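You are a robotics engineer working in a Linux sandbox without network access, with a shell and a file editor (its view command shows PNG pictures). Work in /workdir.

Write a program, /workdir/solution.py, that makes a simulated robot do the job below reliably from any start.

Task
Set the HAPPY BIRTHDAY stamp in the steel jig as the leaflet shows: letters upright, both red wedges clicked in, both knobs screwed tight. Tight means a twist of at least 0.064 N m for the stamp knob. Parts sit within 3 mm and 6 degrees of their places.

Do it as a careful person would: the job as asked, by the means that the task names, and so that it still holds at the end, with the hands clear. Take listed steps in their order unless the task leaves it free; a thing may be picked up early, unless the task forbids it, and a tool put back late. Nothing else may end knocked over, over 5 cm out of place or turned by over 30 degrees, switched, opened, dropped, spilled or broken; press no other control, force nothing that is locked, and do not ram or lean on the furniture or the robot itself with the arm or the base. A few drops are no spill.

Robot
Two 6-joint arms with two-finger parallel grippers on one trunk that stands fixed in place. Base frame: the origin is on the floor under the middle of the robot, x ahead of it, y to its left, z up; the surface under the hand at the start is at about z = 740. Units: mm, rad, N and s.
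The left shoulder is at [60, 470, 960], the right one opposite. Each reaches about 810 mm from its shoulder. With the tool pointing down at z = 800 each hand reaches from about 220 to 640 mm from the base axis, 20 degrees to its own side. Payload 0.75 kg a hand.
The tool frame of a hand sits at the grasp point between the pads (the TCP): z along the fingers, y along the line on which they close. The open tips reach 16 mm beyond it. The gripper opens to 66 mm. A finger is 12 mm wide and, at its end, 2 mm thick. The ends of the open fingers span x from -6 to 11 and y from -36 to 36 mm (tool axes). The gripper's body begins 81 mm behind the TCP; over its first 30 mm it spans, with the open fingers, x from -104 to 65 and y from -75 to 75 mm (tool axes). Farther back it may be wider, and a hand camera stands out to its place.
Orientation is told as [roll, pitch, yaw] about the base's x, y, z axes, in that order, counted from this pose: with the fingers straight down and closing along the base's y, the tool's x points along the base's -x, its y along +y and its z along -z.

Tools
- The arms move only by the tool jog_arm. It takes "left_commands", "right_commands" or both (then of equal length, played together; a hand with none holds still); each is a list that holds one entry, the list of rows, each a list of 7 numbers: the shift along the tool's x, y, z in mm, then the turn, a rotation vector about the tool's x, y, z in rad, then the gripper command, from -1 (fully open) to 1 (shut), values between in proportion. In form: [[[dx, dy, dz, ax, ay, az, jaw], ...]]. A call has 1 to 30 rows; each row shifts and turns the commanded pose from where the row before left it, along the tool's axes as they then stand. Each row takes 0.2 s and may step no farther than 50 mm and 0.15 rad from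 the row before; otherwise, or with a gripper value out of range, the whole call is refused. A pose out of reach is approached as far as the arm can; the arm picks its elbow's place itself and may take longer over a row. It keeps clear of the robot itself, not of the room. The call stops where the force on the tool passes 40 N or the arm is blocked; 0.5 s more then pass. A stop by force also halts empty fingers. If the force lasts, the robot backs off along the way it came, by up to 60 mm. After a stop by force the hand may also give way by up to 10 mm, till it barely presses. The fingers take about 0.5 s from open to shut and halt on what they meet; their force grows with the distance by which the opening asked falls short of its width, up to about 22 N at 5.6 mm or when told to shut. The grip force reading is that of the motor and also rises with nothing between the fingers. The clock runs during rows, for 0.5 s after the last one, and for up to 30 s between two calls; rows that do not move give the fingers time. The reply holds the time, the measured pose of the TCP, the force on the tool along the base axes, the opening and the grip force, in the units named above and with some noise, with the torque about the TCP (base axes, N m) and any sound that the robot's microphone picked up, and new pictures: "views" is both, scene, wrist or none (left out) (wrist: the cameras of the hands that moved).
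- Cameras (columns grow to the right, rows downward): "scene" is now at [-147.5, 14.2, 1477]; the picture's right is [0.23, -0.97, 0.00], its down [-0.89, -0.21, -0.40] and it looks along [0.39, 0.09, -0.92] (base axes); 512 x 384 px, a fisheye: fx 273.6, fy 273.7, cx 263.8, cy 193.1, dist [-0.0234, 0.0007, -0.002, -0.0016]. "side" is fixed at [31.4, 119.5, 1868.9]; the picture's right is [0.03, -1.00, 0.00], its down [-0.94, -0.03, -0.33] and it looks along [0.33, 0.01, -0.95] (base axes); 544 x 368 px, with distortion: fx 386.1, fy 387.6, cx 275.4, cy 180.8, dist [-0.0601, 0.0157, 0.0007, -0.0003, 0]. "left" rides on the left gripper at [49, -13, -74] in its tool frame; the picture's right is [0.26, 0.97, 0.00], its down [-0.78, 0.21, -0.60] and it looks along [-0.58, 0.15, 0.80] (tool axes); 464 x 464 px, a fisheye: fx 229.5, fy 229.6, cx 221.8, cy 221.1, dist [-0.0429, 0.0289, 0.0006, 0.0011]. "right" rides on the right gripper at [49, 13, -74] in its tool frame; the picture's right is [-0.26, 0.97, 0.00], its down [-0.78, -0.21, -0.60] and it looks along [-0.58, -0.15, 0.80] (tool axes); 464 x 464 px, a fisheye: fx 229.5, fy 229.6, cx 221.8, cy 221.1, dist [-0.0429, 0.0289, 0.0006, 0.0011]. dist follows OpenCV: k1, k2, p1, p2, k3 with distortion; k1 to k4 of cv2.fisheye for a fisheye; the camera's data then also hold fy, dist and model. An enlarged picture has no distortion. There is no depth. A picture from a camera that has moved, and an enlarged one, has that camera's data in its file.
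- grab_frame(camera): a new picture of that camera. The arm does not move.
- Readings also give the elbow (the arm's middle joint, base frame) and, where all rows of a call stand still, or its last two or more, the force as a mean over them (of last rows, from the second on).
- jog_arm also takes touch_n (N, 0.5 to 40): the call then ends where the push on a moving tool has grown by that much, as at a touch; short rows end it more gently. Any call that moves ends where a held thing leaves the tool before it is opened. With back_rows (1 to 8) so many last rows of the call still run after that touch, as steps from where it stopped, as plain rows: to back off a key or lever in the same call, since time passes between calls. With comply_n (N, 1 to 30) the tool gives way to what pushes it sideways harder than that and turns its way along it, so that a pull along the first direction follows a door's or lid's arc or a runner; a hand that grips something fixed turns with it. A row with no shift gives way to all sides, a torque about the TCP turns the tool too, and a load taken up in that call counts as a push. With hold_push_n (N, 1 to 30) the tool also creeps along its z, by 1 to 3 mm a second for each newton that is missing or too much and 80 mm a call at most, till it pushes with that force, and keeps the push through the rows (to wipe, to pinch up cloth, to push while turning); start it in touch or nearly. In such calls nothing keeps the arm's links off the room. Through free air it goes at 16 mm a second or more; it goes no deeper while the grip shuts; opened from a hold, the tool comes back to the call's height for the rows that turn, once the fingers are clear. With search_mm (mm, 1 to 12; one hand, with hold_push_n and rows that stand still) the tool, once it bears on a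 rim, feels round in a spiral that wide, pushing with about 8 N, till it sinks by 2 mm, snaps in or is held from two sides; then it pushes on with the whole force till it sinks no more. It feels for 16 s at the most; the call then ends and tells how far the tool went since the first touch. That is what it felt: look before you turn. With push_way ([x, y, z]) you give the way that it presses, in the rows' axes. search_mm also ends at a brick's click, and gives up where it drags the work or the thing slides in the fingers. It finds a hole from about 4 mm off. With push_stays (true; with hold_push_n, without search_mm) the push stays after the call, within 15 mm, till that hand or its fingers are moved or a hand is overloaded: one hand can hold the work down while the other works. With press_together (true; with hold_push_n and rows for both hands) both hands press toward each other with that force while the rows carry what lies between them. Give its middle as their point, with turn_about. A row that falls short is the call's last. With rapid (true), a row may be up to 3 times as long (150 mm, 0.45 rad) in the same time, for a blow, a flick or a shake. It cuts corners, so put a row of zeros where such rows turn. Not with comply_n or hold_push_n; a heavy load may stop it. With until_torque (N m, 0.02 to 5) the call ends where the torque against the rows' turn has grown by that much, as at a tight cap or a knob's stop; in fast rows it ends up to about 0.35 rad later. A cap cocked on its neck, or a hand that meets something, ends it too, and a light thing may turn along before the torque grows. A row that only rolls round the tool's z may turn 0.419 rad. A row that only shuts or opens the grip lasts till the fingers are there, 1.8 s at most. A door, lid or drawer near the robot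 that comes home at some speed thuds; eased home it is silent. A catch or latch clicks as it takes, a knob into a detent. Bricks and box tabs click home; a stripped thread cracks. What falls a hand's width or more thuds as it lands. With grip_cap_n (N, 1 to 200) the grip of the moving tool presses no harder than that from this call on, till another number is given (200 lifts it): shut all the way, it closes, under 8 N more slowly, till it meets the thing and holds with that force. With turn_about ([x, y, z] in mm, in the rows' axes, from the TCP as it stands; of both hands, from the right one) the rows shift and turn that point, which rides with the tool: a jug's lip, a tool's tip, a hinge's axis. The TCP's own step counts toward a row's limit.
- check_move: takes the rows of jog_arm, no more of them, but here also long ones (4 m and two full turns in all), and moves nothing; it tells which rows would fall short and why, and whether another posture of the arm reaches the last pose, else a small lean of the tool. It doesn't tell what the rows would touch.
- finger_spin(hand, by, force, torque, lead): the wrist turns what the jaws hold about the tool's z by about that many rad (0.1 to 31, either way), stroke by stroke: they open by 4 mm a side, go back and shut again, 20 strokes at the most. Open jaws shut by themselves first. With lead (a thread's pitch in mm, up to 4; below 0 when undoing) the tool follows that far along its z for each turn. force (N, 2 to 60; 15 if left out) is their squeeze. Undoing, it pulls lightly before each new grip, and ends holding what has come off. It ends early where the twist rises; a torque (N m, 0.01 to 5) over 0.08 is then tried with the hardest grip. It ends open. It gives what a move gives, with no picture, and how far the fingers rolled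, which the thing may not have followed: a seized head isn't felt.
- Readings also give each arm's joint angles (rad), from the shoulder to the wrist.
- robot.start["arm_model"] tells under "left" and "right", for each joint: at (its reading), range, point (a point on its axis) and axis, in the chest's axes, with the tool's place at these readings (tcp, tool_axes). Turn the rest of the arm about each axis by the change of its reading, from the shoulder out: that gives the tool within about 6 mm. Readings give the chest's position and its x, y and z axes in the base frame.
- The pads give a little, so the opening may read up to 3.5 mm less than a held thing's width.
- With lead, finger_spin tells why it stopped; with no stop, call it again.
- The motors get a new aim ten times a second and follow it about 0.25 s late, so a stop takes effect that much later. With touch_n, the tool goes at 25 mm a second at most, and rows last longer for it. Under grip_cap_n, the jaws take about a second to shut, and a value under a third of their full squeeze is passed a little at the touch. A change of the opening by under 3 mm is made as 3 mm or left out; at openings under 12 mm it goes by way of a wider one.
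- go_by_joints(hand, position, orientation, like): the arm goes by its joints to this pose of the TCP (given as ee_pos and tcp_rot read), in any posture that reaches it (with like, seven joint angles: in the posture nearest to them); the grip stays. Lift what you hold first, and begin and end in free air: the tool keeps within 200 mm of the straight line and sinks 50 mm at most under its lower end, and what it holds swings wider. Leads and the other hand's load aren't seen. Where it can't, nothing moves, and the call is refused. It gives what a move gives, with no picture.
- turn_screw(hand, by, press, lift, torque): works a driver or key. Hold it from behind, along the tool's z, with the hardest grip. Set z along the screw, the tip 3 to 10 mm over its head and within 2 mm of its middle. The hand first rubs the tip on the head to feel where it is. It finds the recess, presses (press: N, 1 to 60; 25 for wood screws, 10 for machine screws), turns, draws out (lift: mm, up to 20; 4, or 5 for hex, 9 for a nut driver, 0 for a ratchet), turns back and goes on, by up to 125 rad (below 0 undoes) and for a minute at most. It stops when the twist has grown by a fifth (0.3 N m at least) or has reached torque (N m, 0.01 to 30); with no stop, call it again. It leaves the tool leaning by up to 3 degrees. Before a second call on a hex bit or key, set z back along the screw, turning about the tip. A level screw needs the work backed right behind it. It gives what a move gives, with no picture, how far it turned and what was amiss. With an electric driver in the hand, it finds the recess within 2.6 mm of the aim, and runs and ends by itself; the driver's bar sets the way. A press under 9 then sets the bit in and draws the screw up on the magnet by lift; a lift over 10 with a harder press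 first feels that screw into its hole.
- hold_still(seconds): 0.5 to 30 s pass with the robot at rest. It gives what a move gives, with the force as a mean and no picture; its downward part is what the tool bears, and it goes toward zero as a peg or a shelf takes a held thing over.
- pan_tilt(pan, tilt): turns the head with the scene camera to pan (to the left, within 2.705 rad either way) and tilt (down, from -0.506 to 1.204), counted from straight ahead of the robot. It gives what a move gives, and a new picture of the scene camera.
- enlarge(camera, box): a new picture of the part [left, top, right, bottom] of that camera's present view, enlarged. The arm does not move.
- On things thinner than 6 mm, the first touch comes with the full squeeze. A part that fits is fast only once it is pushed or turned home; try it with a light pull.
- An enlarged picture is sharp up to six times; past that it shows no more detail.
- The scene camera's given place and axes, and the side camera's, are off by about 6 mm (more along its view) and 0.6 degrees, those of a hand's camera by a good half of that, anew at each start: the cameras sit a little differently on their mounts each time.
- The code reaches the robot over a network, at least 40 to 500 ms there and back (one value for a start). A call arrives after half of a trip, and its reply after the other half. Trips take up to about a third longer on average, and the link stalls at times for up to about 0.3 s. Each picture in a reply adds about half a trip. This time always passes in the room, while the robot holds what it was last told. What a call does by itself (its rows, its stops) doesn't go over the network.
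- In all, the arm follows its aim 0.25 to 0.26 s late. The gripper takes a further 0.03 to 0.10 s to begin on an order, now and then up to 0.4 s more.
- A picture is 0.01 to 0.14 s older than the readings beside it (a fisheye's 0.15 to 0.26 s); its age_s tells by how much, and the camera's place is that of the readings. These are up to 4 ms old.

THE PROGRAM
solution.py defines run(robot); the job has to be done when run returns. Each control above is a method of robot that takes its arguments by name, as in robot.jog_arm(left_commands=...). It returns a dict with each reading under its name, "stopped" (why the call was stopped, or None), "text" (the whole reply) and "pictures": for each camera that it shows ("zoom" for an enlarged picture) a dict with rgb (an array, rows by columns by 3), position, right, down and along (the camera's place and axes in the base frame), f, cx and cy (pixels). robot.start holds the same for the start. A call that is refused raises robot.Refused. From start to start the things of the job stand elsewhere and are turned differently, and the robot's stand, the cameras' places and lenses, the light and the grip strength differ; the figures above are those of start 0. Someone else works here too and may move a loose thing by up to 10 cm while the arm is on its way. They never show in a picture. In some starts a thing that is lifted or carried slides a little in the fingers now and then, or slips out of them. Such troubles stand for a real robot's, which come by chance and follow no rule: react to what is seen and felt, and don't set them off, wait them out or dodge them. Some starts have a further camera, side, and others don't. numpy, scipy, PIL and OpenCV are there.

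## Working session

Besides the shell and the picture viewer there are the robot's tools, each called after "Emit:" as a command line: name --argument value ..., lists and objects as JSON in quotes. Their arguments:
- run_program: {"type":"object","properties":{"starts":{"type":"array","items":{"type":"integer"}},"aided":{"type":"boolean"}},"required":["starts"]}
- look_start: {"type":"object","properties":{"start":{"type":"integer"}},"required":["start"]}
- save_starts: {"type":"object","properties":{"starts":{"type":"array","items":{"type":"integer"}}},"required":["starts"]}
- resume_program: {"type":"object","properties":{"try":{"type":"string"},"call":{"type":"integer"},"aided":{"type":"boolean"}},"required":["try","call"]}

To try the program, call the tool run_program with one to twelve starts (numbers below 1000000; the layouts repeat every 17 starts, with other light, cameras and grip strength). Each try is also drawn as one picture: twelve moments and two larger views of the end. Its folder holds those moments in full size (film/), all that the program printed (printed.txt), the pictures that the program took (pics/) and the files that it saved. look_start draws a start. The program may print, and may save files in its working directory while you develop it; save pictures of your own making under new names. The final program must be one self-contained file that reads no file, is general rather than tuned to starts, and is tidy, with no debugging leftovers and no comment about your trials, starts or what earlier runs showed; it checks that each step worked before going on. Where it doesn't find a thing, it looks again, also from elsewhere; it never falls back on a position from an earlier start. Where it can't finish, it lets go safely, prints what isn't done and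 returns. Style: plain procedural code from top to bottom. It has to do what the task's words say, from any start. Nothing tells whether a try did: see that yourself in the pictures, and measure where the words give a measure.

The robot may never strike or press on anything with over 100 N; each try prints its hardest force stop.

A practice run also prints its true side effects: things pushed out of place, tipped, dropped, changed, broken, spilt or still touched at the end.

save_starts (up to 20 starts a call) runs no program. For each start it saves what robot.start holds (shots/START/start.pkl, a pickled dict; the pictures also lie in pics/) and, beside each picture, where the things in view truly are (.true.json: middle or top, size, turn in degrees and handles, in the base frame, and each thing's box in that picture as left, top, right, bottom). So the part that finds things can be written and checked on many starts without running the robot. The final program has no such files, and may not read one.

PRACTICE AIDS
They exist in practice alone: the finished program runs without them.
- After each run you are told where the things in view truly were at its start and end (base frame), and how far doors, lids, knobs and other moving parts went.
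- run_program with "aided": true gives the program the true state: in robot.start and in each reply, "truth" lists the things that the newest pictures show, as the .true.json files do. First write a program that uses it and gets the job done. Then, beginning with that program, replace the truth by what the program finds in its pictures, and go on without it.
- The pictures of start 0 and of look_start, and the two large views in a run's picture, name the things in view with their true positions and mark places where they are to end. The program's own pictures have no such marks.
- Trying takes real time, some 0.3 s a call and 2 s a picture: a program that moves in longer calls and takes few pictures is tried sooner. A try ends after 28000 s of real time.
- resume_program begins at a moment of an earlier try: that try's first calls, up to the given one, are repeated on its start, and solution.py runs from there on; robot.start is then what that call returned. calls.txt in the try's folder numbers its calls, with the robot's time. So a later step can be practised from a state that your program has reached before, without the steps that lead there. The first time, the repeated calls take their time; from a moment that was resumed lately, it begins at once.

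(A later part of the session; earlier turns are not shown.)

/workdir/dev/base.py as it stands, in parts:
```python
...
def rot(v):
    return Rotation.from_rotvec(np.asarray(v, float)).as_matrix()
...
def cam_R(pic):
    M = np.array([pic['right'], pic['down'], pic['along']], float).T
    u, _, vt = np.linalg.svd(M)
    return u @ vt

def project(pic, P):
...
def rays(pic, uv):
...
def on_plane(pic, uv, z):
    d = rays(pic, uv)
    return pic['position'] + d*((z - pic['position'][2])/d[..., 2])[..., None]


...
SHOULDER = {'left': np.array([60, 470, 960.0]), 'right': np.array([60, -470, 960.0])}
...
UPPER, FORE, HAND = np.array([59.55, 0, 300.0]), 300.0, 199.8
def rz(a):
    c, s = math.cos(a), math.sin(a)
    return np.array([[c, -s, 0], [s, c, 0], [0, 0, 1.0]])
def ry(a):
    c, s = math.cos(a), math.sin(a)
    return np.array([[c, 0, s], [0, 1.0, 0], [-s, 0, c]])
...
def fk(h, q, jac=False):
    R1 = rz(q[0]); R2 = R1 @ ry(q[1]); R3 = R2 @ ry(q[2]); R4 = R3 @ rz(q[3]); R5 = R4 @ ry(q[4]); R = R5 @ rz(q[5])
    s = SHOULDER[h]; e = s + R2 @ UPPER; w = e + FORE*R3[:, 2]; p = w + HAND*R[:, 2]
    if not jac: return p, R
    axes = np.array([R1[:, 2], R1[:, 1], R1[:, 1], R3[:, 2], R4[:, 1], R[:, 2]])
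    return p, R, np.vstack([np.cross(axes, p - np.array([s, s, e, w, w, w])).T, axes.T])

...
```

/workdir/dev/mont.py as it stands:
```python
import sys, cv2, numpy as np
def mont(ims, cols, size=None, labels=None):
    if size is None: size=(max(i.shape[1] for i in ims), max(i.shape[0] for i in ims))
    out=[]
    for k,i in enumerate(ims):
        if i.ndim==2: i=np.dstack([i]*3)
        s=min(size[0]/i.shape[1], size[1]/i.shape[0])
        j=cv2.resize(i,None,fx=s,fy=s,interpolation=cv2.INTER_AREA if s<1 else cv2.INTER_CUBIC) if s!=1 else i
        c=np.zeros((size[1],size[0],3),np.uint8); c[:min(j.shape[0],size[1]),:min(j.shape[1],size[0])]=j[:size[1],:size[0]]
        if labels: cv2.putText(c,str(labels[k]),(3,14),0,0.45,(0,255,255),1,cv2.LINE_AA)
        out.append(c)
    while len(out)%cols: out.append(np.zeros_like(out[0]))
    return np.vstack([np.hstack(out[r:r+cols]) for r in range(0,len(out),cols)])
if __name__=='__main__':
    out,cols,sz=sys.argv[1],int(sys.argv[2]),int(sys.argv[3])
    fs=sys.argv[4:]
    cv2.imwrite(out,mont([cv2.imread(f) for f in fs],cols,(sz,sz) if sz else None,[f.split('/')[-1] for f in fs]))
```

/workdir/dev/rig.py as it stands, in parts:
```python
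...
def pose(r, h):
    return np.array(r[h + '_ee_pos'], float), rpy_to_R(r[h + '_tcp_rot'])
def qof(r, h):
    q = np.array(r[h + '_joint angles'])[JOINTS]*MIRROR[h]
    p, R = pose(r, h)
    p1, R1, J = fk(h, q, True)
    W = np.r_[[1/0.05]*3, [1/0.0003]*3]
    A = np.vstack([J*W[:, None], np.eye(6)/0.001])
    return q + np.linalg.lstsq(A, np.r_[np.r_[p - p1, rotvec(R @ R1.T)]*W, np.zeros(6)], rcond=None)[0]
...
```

View /workdir/pics/a.png

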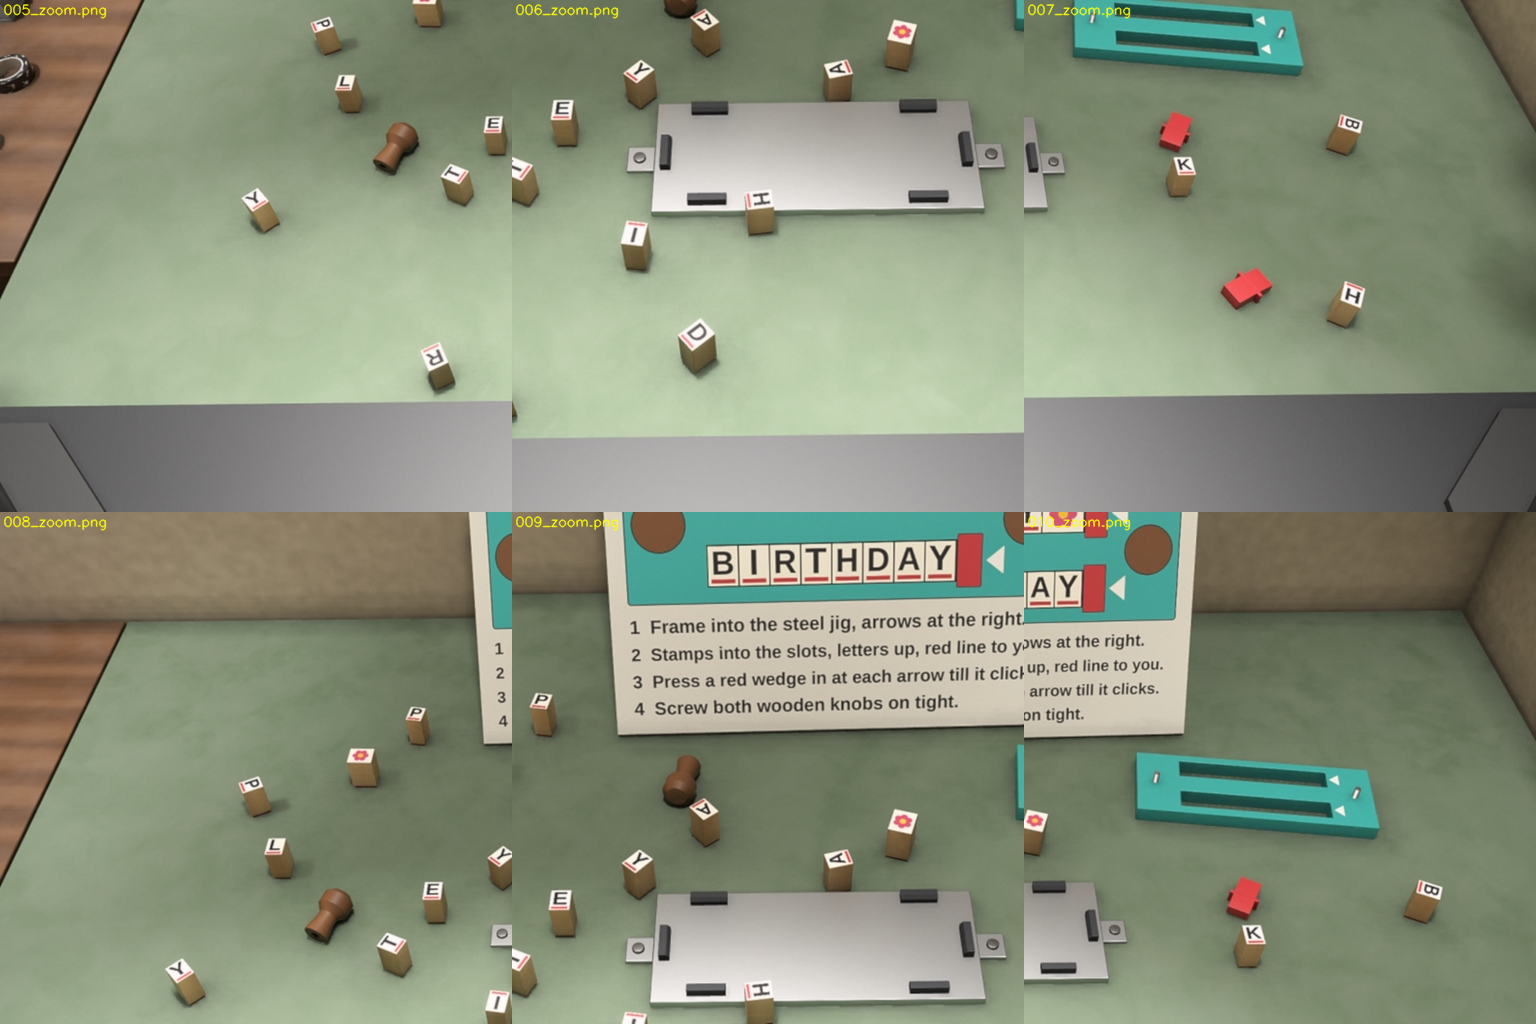

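View /workdir/pics/b.png

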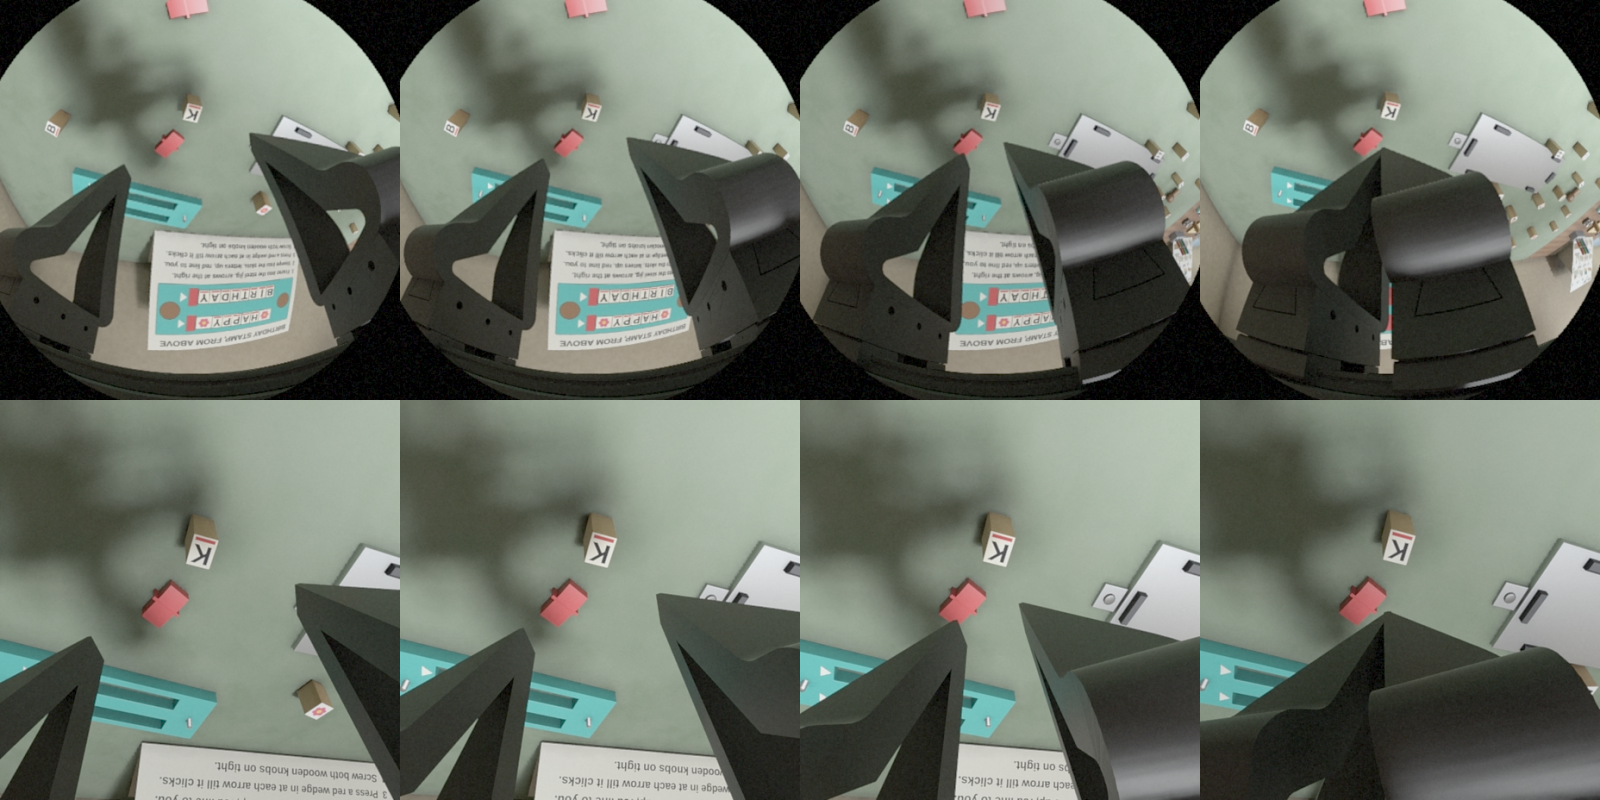

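```bash
cd /workdir; fc-list 2>/dev/null | head -5; find / -name "*.ttf" 2>/dev/null | head; python3 - <<'EOF'
import sys; sys.path.insert(0,'dev')
from base import *
from mont import mont
def ortho(pic,c,yaw,half,res,z):
    g=np.arange(-half,half+1e-6,res)
    X,Y=np.meshgrid(g,-g)
    P=np.stack([X,Y,0*X],-1)@rz(yaw).T+[c[0],c[1],z]
    uv=project(pic,P).astype(np.float32)
    return cv2.remap(pic['rgb'],uv[...,0],uv[...,1],cv2.INTER_CUBIC)
T,L=pickle.load(open('runs/007_start3/log.pkl','rb'))
tiles=[e[3]['pictures']['zoom'] for e in L if e[0]=='pic' and e[2]=='tile']
ims=[];lab=[]
for t in T:
    if 'frame' in t['name']: continue
    P=np.array(t['centre'])+[0,0,18]
    p=min(tiles,key=lambda p:np.abs(project(p,P)-256).max())
    ims.append(ortho(p,P,np.radians(t['yaw']),30,0.3,776)[...,::-1]); lab.append(t['name'])
cv2.imwrite('pics/a.png',mont(ims,8,None,lab))
L=pickle.load(open('runs/006_start0/log.pkl','rb'))
z=[e[3]['pictures']['zoom'] for e in L if e[0]=='pic' and e[2]=='s' and 'zoom' in e[3]['pictures']][0]
c=np.array([[1135-928,1175-928],[1237-928,1219-928],[1188-928,1282-928],[1089-928,1243-928]],np.float32)
H=cv2.getPerspectiveTransform(c,np.array([[40,440],[40,40],[360,40],[360,440]],np.float32))
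cv2.imwrite('pics/b.png',cv2.warpPerspective(z['rgb'][...,::-1],H,(400,480),flags=cv2.INTER_CUBIC))
EOF
```

```text
(no output)
```

View /workdir/pics/a.png

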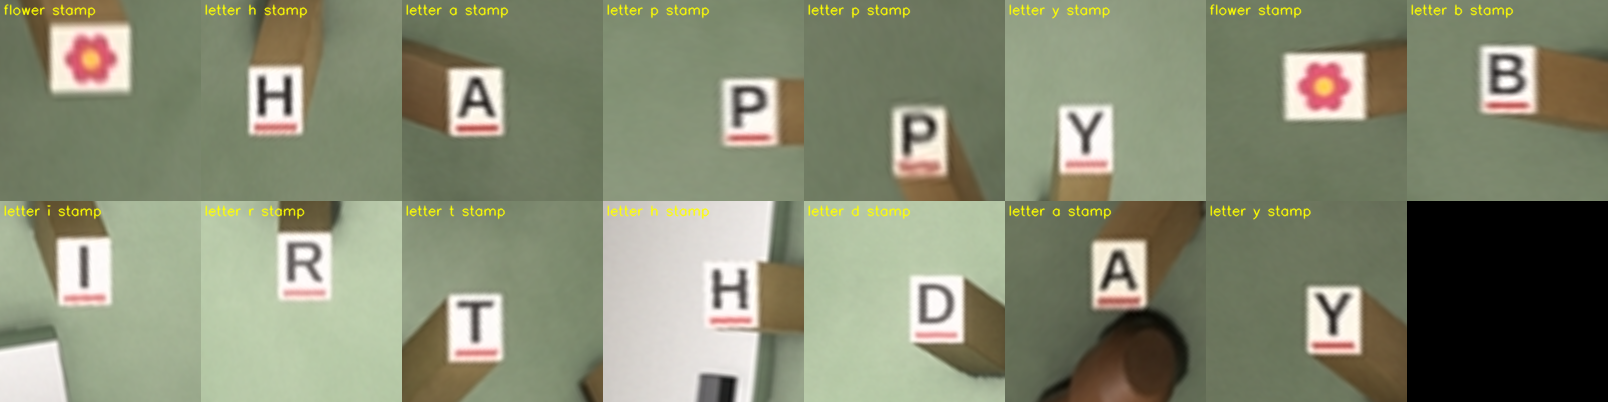

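View /workdir/pics/b.png

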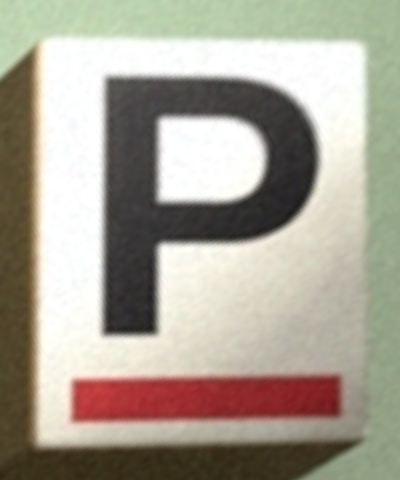

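```bash
cd /workdir; cat > dev/glyph.py <<'EOF'
from base import *

def bar(x0, x1, y0, y1):
    return [(x0, y0), (x1, y0), (x1, y1), (x0, y1)]

def slant(x0, y0, x1, y1, width):
    return [(x0, y0), (x0 + width, y0), (x1 + width, y1), (x1, y1)]

def bowl(right, y0, y1):
    a = np.linspace(-np.pi/2, np.pi/2, 13)
    r, y = (y1 - y0)/2, (y0 + y1)/2
    outer = [(-5, y0), *zip(right - r + r*np.cos(a), y + r*np.sin(a)), (-5, y1)]
    inner = [(-5, y0 + 2.1), *zip(right - r - 0.6 + (r - 2.1)*np.cos(a), y + (r - 2.1)*np.sin(a)), (-5, y1 - 2.1)]
    return outer + inner[::-1]

STEM = bar(-5.3, -2.6, -4.7, 8.2)
GLYPHS = {
    'A': [slant(-6.3, -4.7, -1.6, 8.2, 2.7), slant(3.6, -4.7, -1.1, 8.2, 2.7), bar(-3.5, 3.5, -1.4, 0.6)],
    'B': [STEM, bowl(5.3, 1.0, 8.2), bowl(6.0, -4.7, 3.0)],
    'D': [STEM, bowl(6.1, -4.7, 8.2)],
    'H': [STEM, bar(2.8, 5.5, -4.7, 8.2), bar(-3, 3, 0.8, 3.1)],
    'I': [bar(-1.35, 1.35, -4.7, 8.2)],
    'P': [bar(-4.9, -2.2, -4.7, 8.2), bowl(5.8, -0.1, 8.2)],
    'R': [STEM, bowl(5.6, 0.2, 8.2), slant(3.4, -4.7, 0.0, 0.8, 3.0)],
    'T': [bar(-5.5, 5.5, 6.1, 8.2), bar(-1.35, 1.35, -4.7, 8.2)],
    'Y': [bar(-1.35, 1.35, -4.7, 0.8), slant(-1.4, 0.6, -5.9, 8.2, 2.8), slant(-1.4, 0.6, 3.1, 8.2, 2.8)],
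    'E': [bar(-4.9, -2.2, -4.7, 8.2), bar(-4, 5.2, 6.1, 8.2), bar(-4, 4.6, 0.8, 2.9), bar(-4, 5.5, -4.7, -2.6)],
    'F': [bar(-4.4, -1.7, -4.7, 8.2), bar(-4, 5.1, 6.1, 8.2), bar(-4, 4.8, 0.0, 2.1)],
    'K': [STEM, slant(-5.0, 0.2, 3.0, 8.2, 3.1), slant(3.4, -4.7, -2.3, 2.5, 3.2)],
    'L': [bar(-4.4, -1.7, -4.7, 8.2), bar(-4, 5.2, -4.7, -2.6)],
}

def draw_top(letter):
    """A stamp's top face at 10 px a mm, 32 mm square, white all round"""
    im = np.full((321, 321, 3), 240, np.uint8)
    px = lambda pts: np.round((np.array(pts)*[10, -10] + 160)*16).astype(np.int32)
    if letter == '*':
        for a in np.arange(6)*np.pi/3:
            cv2.circle(im, tuple(px([4.7*np.cos(a), 4.7*np.sin(a)])), 31*16, (215, 70, 100), -1, cv2.LINE_AA, 4)
        cv2.circle(im, tuple(px([0, 0])), 29*16, (245, 190, 70), -1, cv2.LINE_AA, 4)
    else:
        for poly in GLYPHS[letter]:
            cv2.fillPoly(im, [px(poly)], (35, 35, 35), cv2.LINE_AA, 4)
        cv2.fillPoly(im, [px(bar(-6.7, 6.7, -8.9, -6.8))], (200, 50, 55), cv2.LINE_AA, 4)
    return im

def ortho(pic, c, yaw, half, res, z, img=None):
    g = np.arange(-half, half + 1e-6, res)
    X, Y = np.meshgrid(g, -g)
    P = np.stack([X, Y, 0*X], -1) @ rz(yaw).T + [c[0], c[1], z]
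    uv = project(pic, P).astype(np.float32)
    return cv2.remap(pic['rgb'] if img is None else img, uv[..., 0], uv[..., 1], cv2.INTER_CUBIC)
EOF
cat > dev/calib_data.py <<'EOF'
import sys; sys.path.insert(0,'dev')
from glyph import *
exec(open('dev/rig.py').read())
from scipy.optimize import least_squares
def tmpl(letter,res):
    im=cv2.GaussianBlur(draw_top(letter),(0,0),7)
    w=12 if letter=='*' else 8
    X,Y=np.meshgrid(np.arange(-w+0.5,w-0.4,res),np.arange(-9.5,9.6,res))
    return cv2.remap(im,(X*10+160).astype(np.float32),(Y*10+160).astype(np.float32),cv2.INTER_LINEAR)
def moved(pic,x):
    R=rot(x[3:])@cam_R(pic)
    return dict(pic,position=pic['position']+x[:3],right=R[:,0],down=R[:,1],along=R[:,2])
def measure(pic,S,search):
    out=[]
    for i,(l,P,yaw) in enumerate(S):
        d=P-pic['position']
        if np.linalg.norm(d)>420 or -d[2]/np.linalg.norm(d)<0.4: continue
        uv=project(pic,P)
        if np.hypot(*(uv-[pic['cx'],pic['cy']]))>225 or uv.min()<15 or uv.max()>449: continue
        t=tmpl(l,0.5); half=12+search
        o=ortho(pic,P,yaw,half,0.5,776)
        m=cv2.matchTemplate(o,t,cv2.TM_CCOEFF_NORMED)
        y,x=np.unravel_index(m.argmax(),m.shape)
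        if m[y,x]<0.7 or not(0<y<m.shape[0]-1 and 0<x<m.shape[1]-1): continue
        dx=0.5*(m[y,x-1]-m[y,x+1])/(m[y,x-1]-2*m[y,x]+m[y,x+1]); dy=0.5*(m[y-1,x]-m[y+1,x])/(m[y-1,x]-2*m[y,x]+m[y+1,x])
        off=np.array([x+dx-(m.shape[1]-1)/2,-(y+dy-(m.shape[0]-1)/2),0])*0.5
        out.append((i,project(pic,P+rz(yaw)@off),m[y,x]))
    return out
for run in sys.argv[1:]:
    T,L=pickle.load(open(f'runs/{run}/log.pkl','rb'))
    S=[('*' if 'flower' in t['name'] else t['name'][7].upper(),np.array(t['centre'])+[0,0,18.],np.radians(t['yaw'])) for t in T if 'frame' not in t['name']]
    D=[]; qprev={}; 
    for k,e in enumerate(L):
        if e[0]=='pic' and e[2]=='cal':
            h=e[1]; pic=e[3]['pictures'][h]; x=np.zeros(6)
            for search in (35,12,4):
                M=measure(moved(pic,x),S,search)
                if len(M)<2: break
                P=np.array([S[m[0]][1] for m in M]); U=np.array([m[1] for m in M])
                r=least_squares(lambda x:np.r_[(project(moved(pic,x),P)-U).ravel(),x[:3]/15,x[3:]/0.1],x,loss='soft_l1',x_scale=[10,10,10,.05,.05,.05]); x=r.x
            q=qof(e[4],h); R=fk(h,q)[1]
            print(run,h,len(M),q.round(2),x[:3].round(1),np.degrees(x[3:]).round(1),'tool',np.degrees(R.T@x[3:]).round(1),np.abs(r.fun[:-6]).max().round(1))
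            D.append(dict(h=h,q=q,qc=L[k-1][2],pic={k:v for k,v in pic.items() if k!='rgb'},M=M,x=x,p=pose(e[4],h)))
    pickle.dump((S,D),open(f'runs/{run}/cal.pkl','wb'))
EOF
python3 dev/calib_data.py 007_start0 007_start3 007_start13 > /tmp/o.txt; grep start0 /tmp/o.txt | cut -c12-
```

```text
right 3 [ 0.77  0.17  2.28 -0.98  0.82  2.15] [ 0.7 -1.1 -2.2] [ 0.  -0.7 -1.6] tool [ 0.7 -0.5  1.5] 0.0
right 2 [ 0.52  0.05  2.35 -0.31  0.41  0.58] [-0.2  1.9 -1.1] [ 1.  -0.3 -1.8] tool [-0.2 -0.5  2. ] 0.0
right 2 [ 0.79  0.34  1.92 -0.67  0.5   1.13] [-1.3  2.6 -0.9] [ 0.5 -0.2 -1.7] tool [ 0.5 -0.3  1.7] 0.0
right 1 [ 0.36  0.45  1.76  0.75  1.13 -2.05] [0. 0. 0.] [0. 0. 0.] tool [0. 0. 0.] 0.0
right 2 [ 0.45 -0.02  2.28  0.56  0.74 -1.4 ] [-5.9 -0.5  4.5] [ 0.8  0.7 -1.8] tool [ 0.  -0.7  1.9] 0.1
right 1 [ 0.9   0.2   1.85 -0.01  1.04  0.6 ] [0. 0. 0.] [0. 0. 0.] tool [0. 0. 0.] 0.1
right 2 [ 0.7   0.71  1.13  0.32  1.11 -1.1 ] [-0.9  1.5  0.6] [ 0.4  1.2 -1.2] tool [-0.6 -0.5  1.5] 0.0
right 3 [ 0.67  0.91  0.77  0.41  1.21 -1.08] [-2.2 -2.8 -0.5] [ 1.7  0.9 -0.9] tool [-0.2 -1.8  1.2] 0.1
right 4 [ 0.57  0.04  2.09 -0.04  0.99  2.04] [ 1.7 -2.2 -1.4] [ 0.3 -0.2 -1.4] tool [-0.2  0.2  1.4] 0.5
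right 3 [ 0.94  0.71  1.13 -0.39  1.04  1.03] [ 0.2  0.4 -0.9] [ 0.7  0.1 -1. ] tool [-0.3  0.   1.2] 0.1
right 3 [ 0.82  0.73  1.24 -0.08  0.55  0.11] [ 0.7 -0.6  0.7] [ 1.5  0.9 -1.1] tool [-0.8 -0.3  1.9] 0.1
right 3 [ 0.81  0.73  1.24  0.53  0.7  -0.91] [-1.8 -2.9  1.8] [ 1.3  1.1 -1.2] tool [-0.3 -1.1  1.7] 0.1
right 2 [ 0.71  0.44  1.81 -0.67  0.66  1.33] [ 0.1  2.3 -0.7] [ 0.5 -0.5 -1.6] tool [ 0.3 -0.4  1.6] 0.0
right 2 [ 0.97 -0.14  2.52 -0.68  0.39  1.08] [-0.9 -0.  -1.6] [ 0.8  0.2 -1.5] tool [ 0.  -0.2  1.7] 0.0
right 1 [ 0.14 -0.08  2.54  1.04  0.35 -1.5 ] [0. 0. 0.] [0. 0. 0.] tool [0. 0. 0.] 0.0
right 2 [ 0.52  0.1   2.08  0.06  0.89 -0.99] [-3.3 -0.4  3.1] [ 0.6  0.9 -0.9] tool [-0.9 -0.5  1. ] 0.1
right 3 [ 0.59  0.25  2.02  0.53  0.36 -0.78] [-4.1  3.5  0.9] [ 0.5 -0.2 -2.5] tool [ 1.2 -0.5  2.2] 0.0
right 0 [ 0.83  0.48  1.51 -0.03  1.07 -0.69] [0. 0. 0.] [0. 0. 0.] tool [0. 0. 0.] 0.0
right 2 [ 0.25  0.14  2.28  1.07  0.28 -1.38] [-0.3 -1.4  3.1] [ 1.   0.6 -1.6] tool [-0.  -0.2  2. ] 0.0
right 3 [ 0.65  0.77  1.09  0.3   1.03 -0.91] [-2.2 -1.4 -1.3] [ 1.6  0.5 -1.1] tool [-0.3 -1.5  1.3] 0.1
right 1 [ 0.83  0.65  1.49 -0.62  0.64  1.1 ] [0. 0. 0.] [0. 0. 0.] tool [0. 0. 0.] 0.1
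right 1 [ 0.38  0.54  1.54  0.27  0.81 -0.75] [0. 0. 0.] [0. 0. 0.] tool [0. 0. 0.] 0.1
left 0 [ 0.34  0.02  2.47 -1.03  0.8   2.17] [0. 0. 0.] [0. 0. 0.] tool [0. 0. 0.] 0.1
left 4 [-0.58  0.18  2.09 -0.14  0.63  0.48] [-4.5 -2.9  0. ] [-0.  -0.9 -1.4] tool [-0.3 -0.6  1.5] 0.4
left 0 [ 0.09 -0.02  2.43 -0.83  0.53  1.54] [0. 0. 0.] [0. 0. 0.] tool [0. 0. 0.] 0.4
left 6 [-0.74  0.47  1.65  0.5   0.84 -1.26] [-4.3 -5.1  1.1] [-0.5 -0.8 -1.9] tool [ 1.4 -0.7  1.4] 0.5
left 4 [-0.6   0.01  2.41 -0.75  0.33  1.13] [-3.5 -2.  -0.6] [ 0.2 -1.  -1.4] tool [-0.2 -0.3  1.7] 0.2
left 8 [-0.46  0.44  1.62  0.09  0.89  0.66] [-3.4 -1.5  1.5] [ 0.1 -0.4 -1.5] tool [-0.2 -0.3  1.5] 0.5
left 0 [-0.48 -0.55  2.89  0.46  0.31 -0.65] [0. 0. 0.] [0. 0. 0.] tool [0. 0. 0.] 0.5
left 0 [ 0.01 -0.1   2.48 -0.52  0.69  1.58] [0. 0. 0.] [0. 0. 0.] tool [0. 0. 0.] 0.5
left 1 [-1.17  0.57  1.56  0.77  1.13 -1.91] [0. 0. 0.] [0. 0. 0.] tool [0. 0. 0.] 0.5
left 3 [-0.36  0.43  1.64  0.03  1.09 -2.42] [ 2.1 -2.6  0.7] [ 0.2 -0.8 -1.7] tool [0.9 0.2 1.6] 0.2
left 3 [-0.72  0.18  2.09 -0.14  0.76  0.03] [-3.1 -1.8  0. ] [-1.  -0.6 -1.4] tool [ 0.6 -0.9  1.5] 0.0
left 5 [-0.54  0.55  1.34  0.02  1.24 -0.52] [-3.6 -2.8  0.9] [-0.7 -0.9 -1.4] tool [ 0.7 -0.9  1.3] 0.5
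left 4 [-0.91  0.53  1.47 -0.04  1.15  0.23] [-4.  -0.9  0.9] [-0.9 -0.3 -1.4] tool [ 0.1 -0.9  1.4] 0.3
left 3 [-0.35  0.28  1.92  0.01  0.95  1.58] [-1.7 -0.6  3.5] [ 0.9 -0.3 -1.6] tool [0.  0.9 1.6] 0.1
left 0 [-0.52 -0.2   2.49  0.28  0.72 -2.3 ] [0. 0. 0.] [0. 0. 0.] tool [0. 0. 0.] 0.1
left 6 [-0.39  0.08  2.07  0.    0.93  1.69] [-2.  -1.   2.2] [ 0.8 -0.5 -1.4] tool [-0.1  0.8  1.5] 0.3
left 4 [-1.1   0.93  0.67  0.01  1.49  0.54] [-5.6 -0.3  0.5] [-0.8 -0.5 -1.2] tool [-0.5 -0.8  1.2] 0.2
left 0 [-1.3  -0.13  2.64  0.98  0.81 -2.17] [0. 0. 0.] [0. 0. 0.] tool [0. 0. 0.] 0.2
left 7 [-0.67  0.21  1.88  0.03  0.77  0.25] [-4.1 -2.4  0.2] [-0.2 -0.7 -1.5] tool [-0.  -0.7  1.5] 0.3
left 4 [-0.19  0.19  1.99 -0.31  0.93  1.7 ] [-2.1  1.   1.9] [ 0.8 -0.4 -1.5] tool [0.1 0.7 1.5] 0.2
left 1 [-1.19  0.45  1.66  0.54  1.03 -1.66] [-3.7 -2.   0.6] [-1.3 -0.6 -2.2] tool [ 2.2 -0.4  1.4] 0.1
left 6 [-0.88  0.24  1.88  0.2   0.95 -1.73] [-2.7 -3.9  2.2] [-0.9 -1.1 -1.8] tool [ 1.7 -0.   1.5] 0.2
```

```bash
cd /workdir; cat > dev/calib_fit.py <<'EOF'
import sys; sys.path.insert(0,'dev')
from glyph import *
from scipy.optimize import least_squares
np.set_printoptions(suppress=True,linewidth=200,precision=2)
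def gravity(h,q):
    R1 = rz(q[0]); R2 = R1 @ ry(q[1]); R3 = R2 @ ry(q[2]); R4 = R3 @ rz(q[3]); R5 = R4 @ ry(q[4]); R = R5 @ rz(q[5])
    s = SHOULDER[h]; e = s + R2 @ UPPER; w = e + FORE*R3[:, 2]
    axes = np.array([R1[:, 2], R1[:, 1], R1[:, 1], R3[:, 2], R4[:, 1], R[:, 2]]); pts=[s,s,e,w,w,w]
    ms=[(1,0.8,s+R2@[20,0,206]),(2,0.32,e+100*R3[:,2]),(3,0.41,e+250*R3[:,2]),(4,0.11,w+45*R[:,2]),(5,0.75,w+R@[-8,0,110])]
    return np.array([sum(m*np.cross(c-pts[j],[0,0,-9.81e-3])@axes[j] for k,m,c in ms if k>=j) for j in range(6)])
def fit(S,D,h,use):
    D=[d for d in D if d['h']==h and len(d['M'])>=2]
    names=dict(off=6,mount=6,base=6,comp=6,back=6,lag=6,scale=6)
    sig=dict(off=[.05]*6,mount=[3,3,3,.01,.01,.01],base=[3,3,3,.01,.01,.01],comp=[.02]*6,back=[.02]*6,lag=[.01]*6,scale=[.02]*6)
    use=use.split(); s=np.concatenate([sig[u] for u in use])
    for d in D:
        d['g']=gravity(h,d['q']); p,R=fk(h,d['q']); d['cp']=R.T@(d['pic']['position']-p); d['cR']=R.T@cam_R(d['pic'])
        d['P']=np.array([S[m[0]][1] for m in d['M']]); d['U']=np.array([m[1] for m in d['M']])
    nl=len(S)*2
    def res(x,full=False):
        v={u:np.zeros(6) for u in names}
        for i,u in enumerate(use): v[u]=(x[:len(s)]*s)[6*i:6*i+6]
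        dl=np.c_[x[len(s):].reshape(-1,2)*0.3,np.zeros(len(S))]
        out=[]
        for d in D:
            q=d['q']+v['off']+v['comp']*d['g']+v['back']*np.tanh(d['g']/0.05)+v['lag']*np.tanh((d['qc']-d['q'])/0.003)+v['scale']*d['q']
            p,R=fk(h,q)
            B=rot(v['base'][3:]); p=B@(p-SHOULDER[h])+SHOULDER[h]+v['base'][:3]; R=B@R
            C=R@rot(v['mount'][3:])@d['cR']
            pic=dict(d['pic'],position=p+R@(d['cp']+v['mount'][:3]),right=C[:,0],down=C[:,1],along=C[:,2])
            out.append((project(pic,d['P']+dl[[m[0] for m in d['M']]])-d['U']).ravel())
        if full: return v,out
        return np.r_[np.concatenate(out)/0.3,x]
    r=least_squares(res,np.zeros(len(s)+nl),loss='soft_l1')
    v,out=res(r.x,True); o=np.concatenate(out)
    print(h,use,'rms px %.2f med %.2f'%(o.std(),np.median(np.abs(o))*1.48),len(o))
    for u in use: print('     ',u,v[u]*([1,1,1,57.3,57.3,57.3] if u in('mount','base') else 57.3))
if __name__=='__main__':
  for run in ('007_start0','007_start3','007_start13'):
    S,D=pickle.load(open(f'runs/{run}/cal.pkl','rb')); print(run)
    for h in ('left','right'):
        for use in sys.argv[1:]: fit(S,D,h,use)
EOF
python3 dev/calib_fit.py "off mount" "off mount comp back"
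```

```text
007_start0
left ['off', 'mount'] rms px 0.36 med 0.27 134
      off [-0.49 -0.03 -0.05  0.61 -0.61  0.88]
      mount [ 1.52 -2.38 -0.8   0.63 -0.05  0.04]
left ['off', 'mount', 'comp', 'back'] rms px 0.30 med 0.25 134
      off [-0.52 -0.44 -0.16  0.64 -0.67  0.81]
      mount [ 1.34 -2.2   0.79  0.67  0.01  0.05]
      comp [ 0.    0.01  0.14  1.25  0.08 -0.02]
      back [ 0.   -0.07 -0.03 -0.15 -0.05 -0.41]
right ['off', 'mount'] rms px 0.22 med 0.24 82
      off [-0.59 -0.06  0.27  1.32 -0.2   0.5 ]
      mount [-1.46  4.56  0.05  0.41 -0.29 -0.07]
right ['off', 'mount', 'comp', 'back'] rms px 0.19 med 0.16 82
      off [-0.59  0.01  0.04  1.32 -0.15  0.49]
      mount [-1.05  4.59 -0.01  0.44 -0.27 -0.06]
      comp [ 0.   -0.    0.05 -0.1  -0.33  0.01]
      back [-0.    0.    0.01 -0.08  0.01  0.14]
007_start3
left ['off', 'mount'] rms px 0.26 med 0.24 132
      off [-0.59  0.07 -0.05  1.36 -0.26  2.54]
      mount [-2.51  2.7   4.24 -0.05 -0.16  0.01]
left ['off', 'mount', 'comp', 'back'] rms px 0.24 med 0.19 132
      off [-0.59  0.16 -0.28  1.37 -0.26  2.51]
      mount [-2.44  2.74  4.4  -0.06 -0.17  0.02]
      comp [ 0.   -0.02  0.09  0.17 -0.01 -0.01]
      back [ 0.    0.02 -0.04 -0.05 -0.01 -0.11]
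right ['off', 'mount'] rms px 0.24 med 0.20 68
      off [-0.56 -0.27  0.67  1.62 -1.05 -2.46]
      mount [-2.58  2.61 -0.29  0.31 -0.29 -0.17]
right ['off', 'mount', 'comp', 'back'] rms px 0.17 med 0.16 68
      off [-0.56 -0.62  0.37  1.68 -1.15 -2.46]
      mount [-2.65  2.38  0.71  0.29 -0.3  -0.16]
      comp [-0.    0.02  0.14  0.43 -0.1  -0.02]
      back [-0.   -0.1   0.06 -0.05  0.01 -0.48]
007_start13
left ['off', 'mount'] rms px 0.50 med 0.37 178
      off [-0.26 -0.    0.12  1.88  1.17  0.76]
      mount [-0.64 -0.21  3.6  -0.02 -0.22  0.25]
left ['off', 'mount', 'comp', 'back'] rms px 0.50 med 0.31 178
      off [-0.18  0.79  0.2   1.78  1.33  0.96]
      mount [-1.   -0.66  0.98 -0.11 -0.03  0.19]
      comp [-0.   -0.04 -0.21 -1.13 -0.07  0.01]
      back [0.   0.12 0.03 0.07 0.01 0.18]
right ['off', 'mount'] rms px 0.28 med 0.24 58
      off [-0.12 -0.03  0.25  0.88 -0.82 -4.04]
      mount [-3.26  0.4   1.18 -0.26 -0.08 -0.14]
right ['off', 'mount', 'comp', 'back'] rms px 0.20 med 0.17 58
      off [-0.11 -0.5   0.41  0.84 -0.93 -4.05]
      mount [-2.97  0.4   2.38 -0.25 -0.14 -0.13]
      comp [ 0.    0.04  0.    0.26 -0.13 -0.01]
      back [-0.   -0.08  0.07 -0.01  0.06 -0.28]
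```

```bash
cd /workdir; cat > dev/meas.py <<'EOF'
import sys; sys.path.insert(0,'dev')
from glyph import *
from mont import mont
exec(open('dev/rig.py').read())
from scipy.optimize import least_squares
from scipy.ndimage import gaussian_filter1d
np.set_printoptions(suppress=True,linewidth=200,precision=2)
OFF=np.radians([-0.59,-0.06,0.27,1.32,-0.2,0.5]); MOUNT=np.r_[-1.46,4.56,0.05,np.radians([0.41,-0.29,-0.07])]
def moved(pic,x):
    R=rot(x[3:])@cam_R(pic)
    return dict(pic,position=pic['position']+x[:3],right=R[:,0],down=R[:,1],along=R[:,2])
def fixed(pic,r,h='right'):
    q=qof(r,h); p,R=fk(h,q); cp=R.T@(pic['position']-p); cR=R.T@cam_R(pic)
    p,R=fk(h,q+OFF); C=R@rot(MOUNT[3:])@cR
    return dict(pic,position=p+R@(cp+MOUNT[:3]),right=C[:,0],down=C[:,1],along=C[:,2])
def zooms(run,tag):
    L=pickle.load(open(f'runs/{run}/log.pkl','rb'))
    return [fixed(e[3]['pictures']['zoom'],e[4]) for e in L if e[0]=='pic' and e[2]==tag and 'zoom' in e[3]['pictures']]
def tri(obs):
    A=np.zeros((3,3));b=np.zeros(3)
    for p,uv in obs:
        d=rays(p,uv); M=np.eye(3)-np.outer(d,d); A+=M; b+=M@p['position']
    return np.linalg.solve(A,b)
def hull(pts):
    from scipy.spatial import ConvexHull
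    e=ConvexHull(pts).equations
    return np.unique(e.round(6),axis=0)
def box(x0,x1,y0,y1,z0,z1):
    return np.array([[x,y,z] for x in(x0,x1) for y in(y0,y1) for z in(z0,z1)],float)
def prism(a,b):
    a=np.array(a,float);b=np.array(b,float)
    return np.concatenate([np.stack([a,np.roll(a,-1,0)],1),np.stack([b,np.roll(b,-1,0)],1),np.stack([a,b],1)])
def rect(x0,x1,y0,y1,z): return [(x0,y0,z),(x1,y0,z),(x1,y1,z),(x0,y1,z)]
def hidden(c,P,solids):
    out=np.zeros(len(P),bool)
    for s in solids:
        a=s[:,:3]@c+s[:,3]+0.15; b=P@s[:,:3].T+s[:,3]+0.15
        t=a/(a-b+1e-12)
        lo=np.where((a>0)&(b<=0),t,0).max(1); hi=np.where((a<=0)&(b>0),t,1).min(1)
        out|=(lo<hi)&~((a>0)&(b>0)).any(1)
    return out
def find_edges(pic,uv,tv,W,L=4):
    if 'log' not in pic:
        l=np.log(pic['rgb'].astype(np.float32)+12); m=l.mean(2,keepdims=True)
        pic['log']=np.concatenate([m,2*(l-m)],2)
    n=np.stack([-tv[:,1],tv[:,0]],1); s=np.arange(-W-3,W+3.1,0.5)
    g=uv[:,None,None]+s[None,:,None,None]*n[:,None,None]+np.arange(-L,L+1)[None,None,:,None]*tv[:,None,None]
    g=g.astype(np.float32).reshape(len(uv),-1,2)
    prof=cv2.remap(pic['log'],g[...,0],g[...,1],cv2.INTER_LINEAR,borderMode=cv2.BORDER_REPLICATE).reshape(len(uv),len(s),-1,4).mean(2)
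    lin=cv2.remap(pic['rgb'].astype(np.float32),g[...,0],g[...,1],cv2.INTER_LINEAR,borderMode=cv2.BORDER_REPLICATE).reshape(len(uv),len(s),-1,3).mean(2)
    d=np.linalg.norm(gaussian_filter1d(lin,2,axis=1,order=1),axis=2)[:,6:-6]; s=s[6:-6]
    k=(d*np.exp(-0.5*(s/W/0.8)**2))[:,1:-1].argmax(1)+1; i=np.arange(len(uv))
    a,b,c=d[i,k-1],d[i,k],d[i,k+1]
    ok=(b>=a)&(b>=c)&(b>1.0)
    return uv+n*(s[k]+0.25*np.clip((a-c)/(a-2*b+c-1e-9),-1,1))[:,None],n,ok
def measure(model,x0,free,pics,spacing=2.5,Ws=(14,8,5,3,3),slack=(0.7,0.004),out='pics/a.png',cols=3):
    names=list(x0); x=dict(x0); cams=np.zeros((len(pics),6))
    def world(x):
        E,S=model(x); R=rz(np.radians(x['yaw']))@ry(np.radians(x.get('pitch',0))); t=np.array([x['x'],x['y'],x['z']])
        return E@R.T+t,[s@R.T+t for s in S]
    for W in Ws:
        E,S=world(x); S=[hull(s) for s in S]; obs=[]
        idx=np.concatenate([[(i,u) for u in (np.arange(n)+0.5)/n] for i,n in enumerate(np.maximum(1,np.linalg.norm(E[:,1]-E[:,0],axis=1)//spacing).astype(int))])
        ii,uu=idx[:,0].astype(int),idx[:,1:]
        for k,p in enumerate(pics):
            pc=moved(p,cams[k]); P=E[ii,0]*(1-uu)+E[ii,1]*uu
            uv=project(pc,P); tv=project(pc,P+1e-3*(E[ii,1]-E[ii,0]))-uv; tv/=np.linalg.norm(tv,axis=1,keepdims=True)
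            H,Wd=p['rgb'].shape[:2]
            v=~hidden(pc['position'],P,S)&(uv.min(1)>8)&(uv[:,0]<Wd-8)&(uv[:,1]<H-8)&((P-pc['position'])@pc['along']>10)
            j=np.flatnonzero(v); U,n,ok=find_edges(p,uv[j],tv[j],W)
            obs.append((j[ok],U[ok],n[ok]))
        def res(z):
            y=dict(x); y.update(zip(free,z)); E,_=world(y); P=E[ii,0]*(1-uu)+E[ii,1]*uu; c=z[len(free):].reshape(-1,6)
            r=[((project(moved(p,c[k]),P[j])-U)*n).sum(1)/0.5 for k,(p,(j,U,n)) in enumerate(zip(pics,obs))]
            return np.r_[np.concatenate(r),(c/np.repeat(slack,3)).ravel(),0.1*(z[:len(free)]-[x0[f] for f in free])]
        r=least_squares(res,np.r_[[x[f] for f in free],cams.ravel()],loss='cauchy',f_scale=max(1,W/3),x_scale='jac')
        x.update(zip(free,r.x)); cams=r.x[len(free):].reshape(-1,6)
    print({k:round(float(v),2) for k,v in x.items()},'med px',np.median(np.abs(r.fun))*0.5); print(cams*[1,1,1,57,57,57])
    E,_=world(x); P=E[ii,0]*(1-uu)+E[ii,1]*uu; ims=[]
    for k,p in enumerate(pics):
        im=cv2.resize((255*(p['rgb'][...,::-1]/255.)**0.7).astype(np.uint8),None,fx=1.15,fy=1.15)
        for u in project(moved(p,cams[k]),P[obs[k][0]]): cv2.circle(im,tuple(np.round(((u+.5)*1.15-.5)*16).astype(int)),16,(0,255,255),-1,cv2.LINE_AA,4)
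        ims.append(im)
    cv2.imwrite(out,mont(ims,cols))
    return x,[moved(p,c) for p,c in zip(pics,cams)]
EOF
cat > dev/m_frame.py <<'EOF'
from meas import *
F=zooms('006_start0','f'); J=zooms('006_start0','j')
def loc(P,c,yaw): return (P-[*c,740])@rz(np.radians(yaw))
c=(587,-183)
for n,o in dict(slotA=[(0,(197,126)),(1,(800-464,191))],slotB=[(0,(224,216)),(1,(735-464,238))],slotC=[(0,(245,291)),(1,(674-464,280))],slotD=[(0,(258,350)),(1,(626-464,315))],stud=[(0,(129,326)),(1,(645-464,253))],tip=[(0,(197,184)),(1,(761-464,212))],a1=[(0,(140,163)),(1,(764-464,174))],a2=[(0,(163,223)),(1,(717-464,210))],corner=[(0,(117,399)),(1,(484-464,270))]).items():
    print(n,loc(tri([(F[i],u) for i,u in o]),c,-84))
for uv in [(1260,192),(1213,244),(1171,292),(1139,326),(1265,315)]: print(loc(on_plane(F[2],np.array(uv)-[928,0],756),c,-84))
def frame(x):
    H=x['H']; E=[prism(rect(-114,114,-40,40,0),rect(-114,114,-40,40,H))[4:]]
    S=[box(-114,x['s0'],-40,40,0,H),box(x['s1'],114,-40,40,0,H),box(-114,114,-x['y0'],x['y0'],0,H)]
    for s in (1,-1):
        E.append(prism(rect(x['s0'],x['s1'],s*x['y0'],s*x['y1'],0),rect(x['s0'],x['s1'],s*x['y0'],s*x['y1'],H)))
        S.append(box(-114,114,s*x['y1'],s*40,0,H))
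        a=np.array([(x['a0'],s*x['ay'],H),(x['a1'],s*x['ay']+x['aw'],H),(x['a1'],s*x['ay']-x['aw'],H)]); E.append(np.stack([a,np.roll(a,1,0)],1))
    return np.concatenate(E),S
if __name__=='__main__':
    x0=dict(x=587,y=-183,z=740,yaw=-84,H=16,s0=-71,s1=71,y0=9,y1=30,a0=74,a1=84,ay=19.5,aw=6)
    x,C=measure(frame,x0,list(x0),F)
    c=(x['x'],x['y'])
    print('stud',loc(tri([(C[0],(129,326)),(C[1],(645-464,253))]),c,x['yaw']),loc(on_plane(C[2],(1266-928,316),x['z']+28),c,x['yaw']))
EOF
cd /workdir; PYTHONPATH=dev python3 dev/m_frame.py
```

```text
Traceback (most recent call last):
  File "/workdir/dev/m_frame.py", line 1, in <module>
    from meas import *
  File "/workdir/dev/meas.py", line 2, in <module>
    from glyph import *
  File "/workdir/dev/glyph.py", line 1, in <module>
    from base import *
  File "/workdir/dev/base.py", line 2, in <module>
    import cv2
ModuleNotFoundError: No module named 'cv2'
```

View /workdir/pics/a.png

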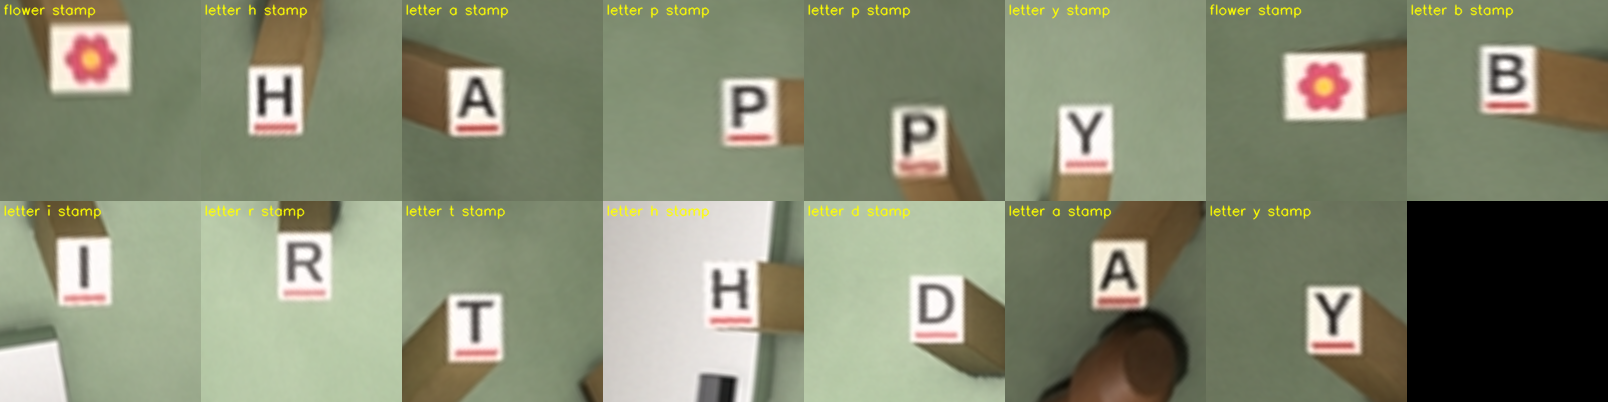

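```bash
cd /workdir; python3 dev/m_frame.py
```

```text
slotA [ 71.42 -31.7   15.76]
slotB [ 71.07 -11.47  15.41]
slotC [71.08 10.64 14.98]
slotD [71.88 30.33 16.36]
stud [96.2  -0.26 27.26]
tip [ 74.32 -21.62  16.83]
a1 [ 83.15 -28.52  16.5 ]
a2 [ 83.2  -14.55  16.4 ]
corner [113.95  39.26  15.44]
[-71.38 -30.47  16.  ]
[-71.33 -10.82  16.  ]
[-71.69  11.55  16.  ]
[-71.26  30.94  16.  ]
[-111.34   15.3    16.  ]
{'x': 587.33, 'y': -183.75, 'z': 739.18, 'yaw': -84.21, 'H': 15.45, 's0': -71.85, 's1': 71.59, 'y0': 10.52, 'y1': 31.42, 'a0': 72.82, 'a1': 83.31, 'ay': 21.25, 'aw': 8.06} med px 0.10965858444456861
[[-0.09 -0.22  0.38 -0.1   0.27  0.  ]
 [ 0.93 -0.1  -0.02 -0.2   0.21  0.  ]
 [-0.29  0.4  -1.49 -0.27 -0.25 -0.09]]
stud [95.98  0.2  26.56] [-94.34  -1.87  27.18]
```

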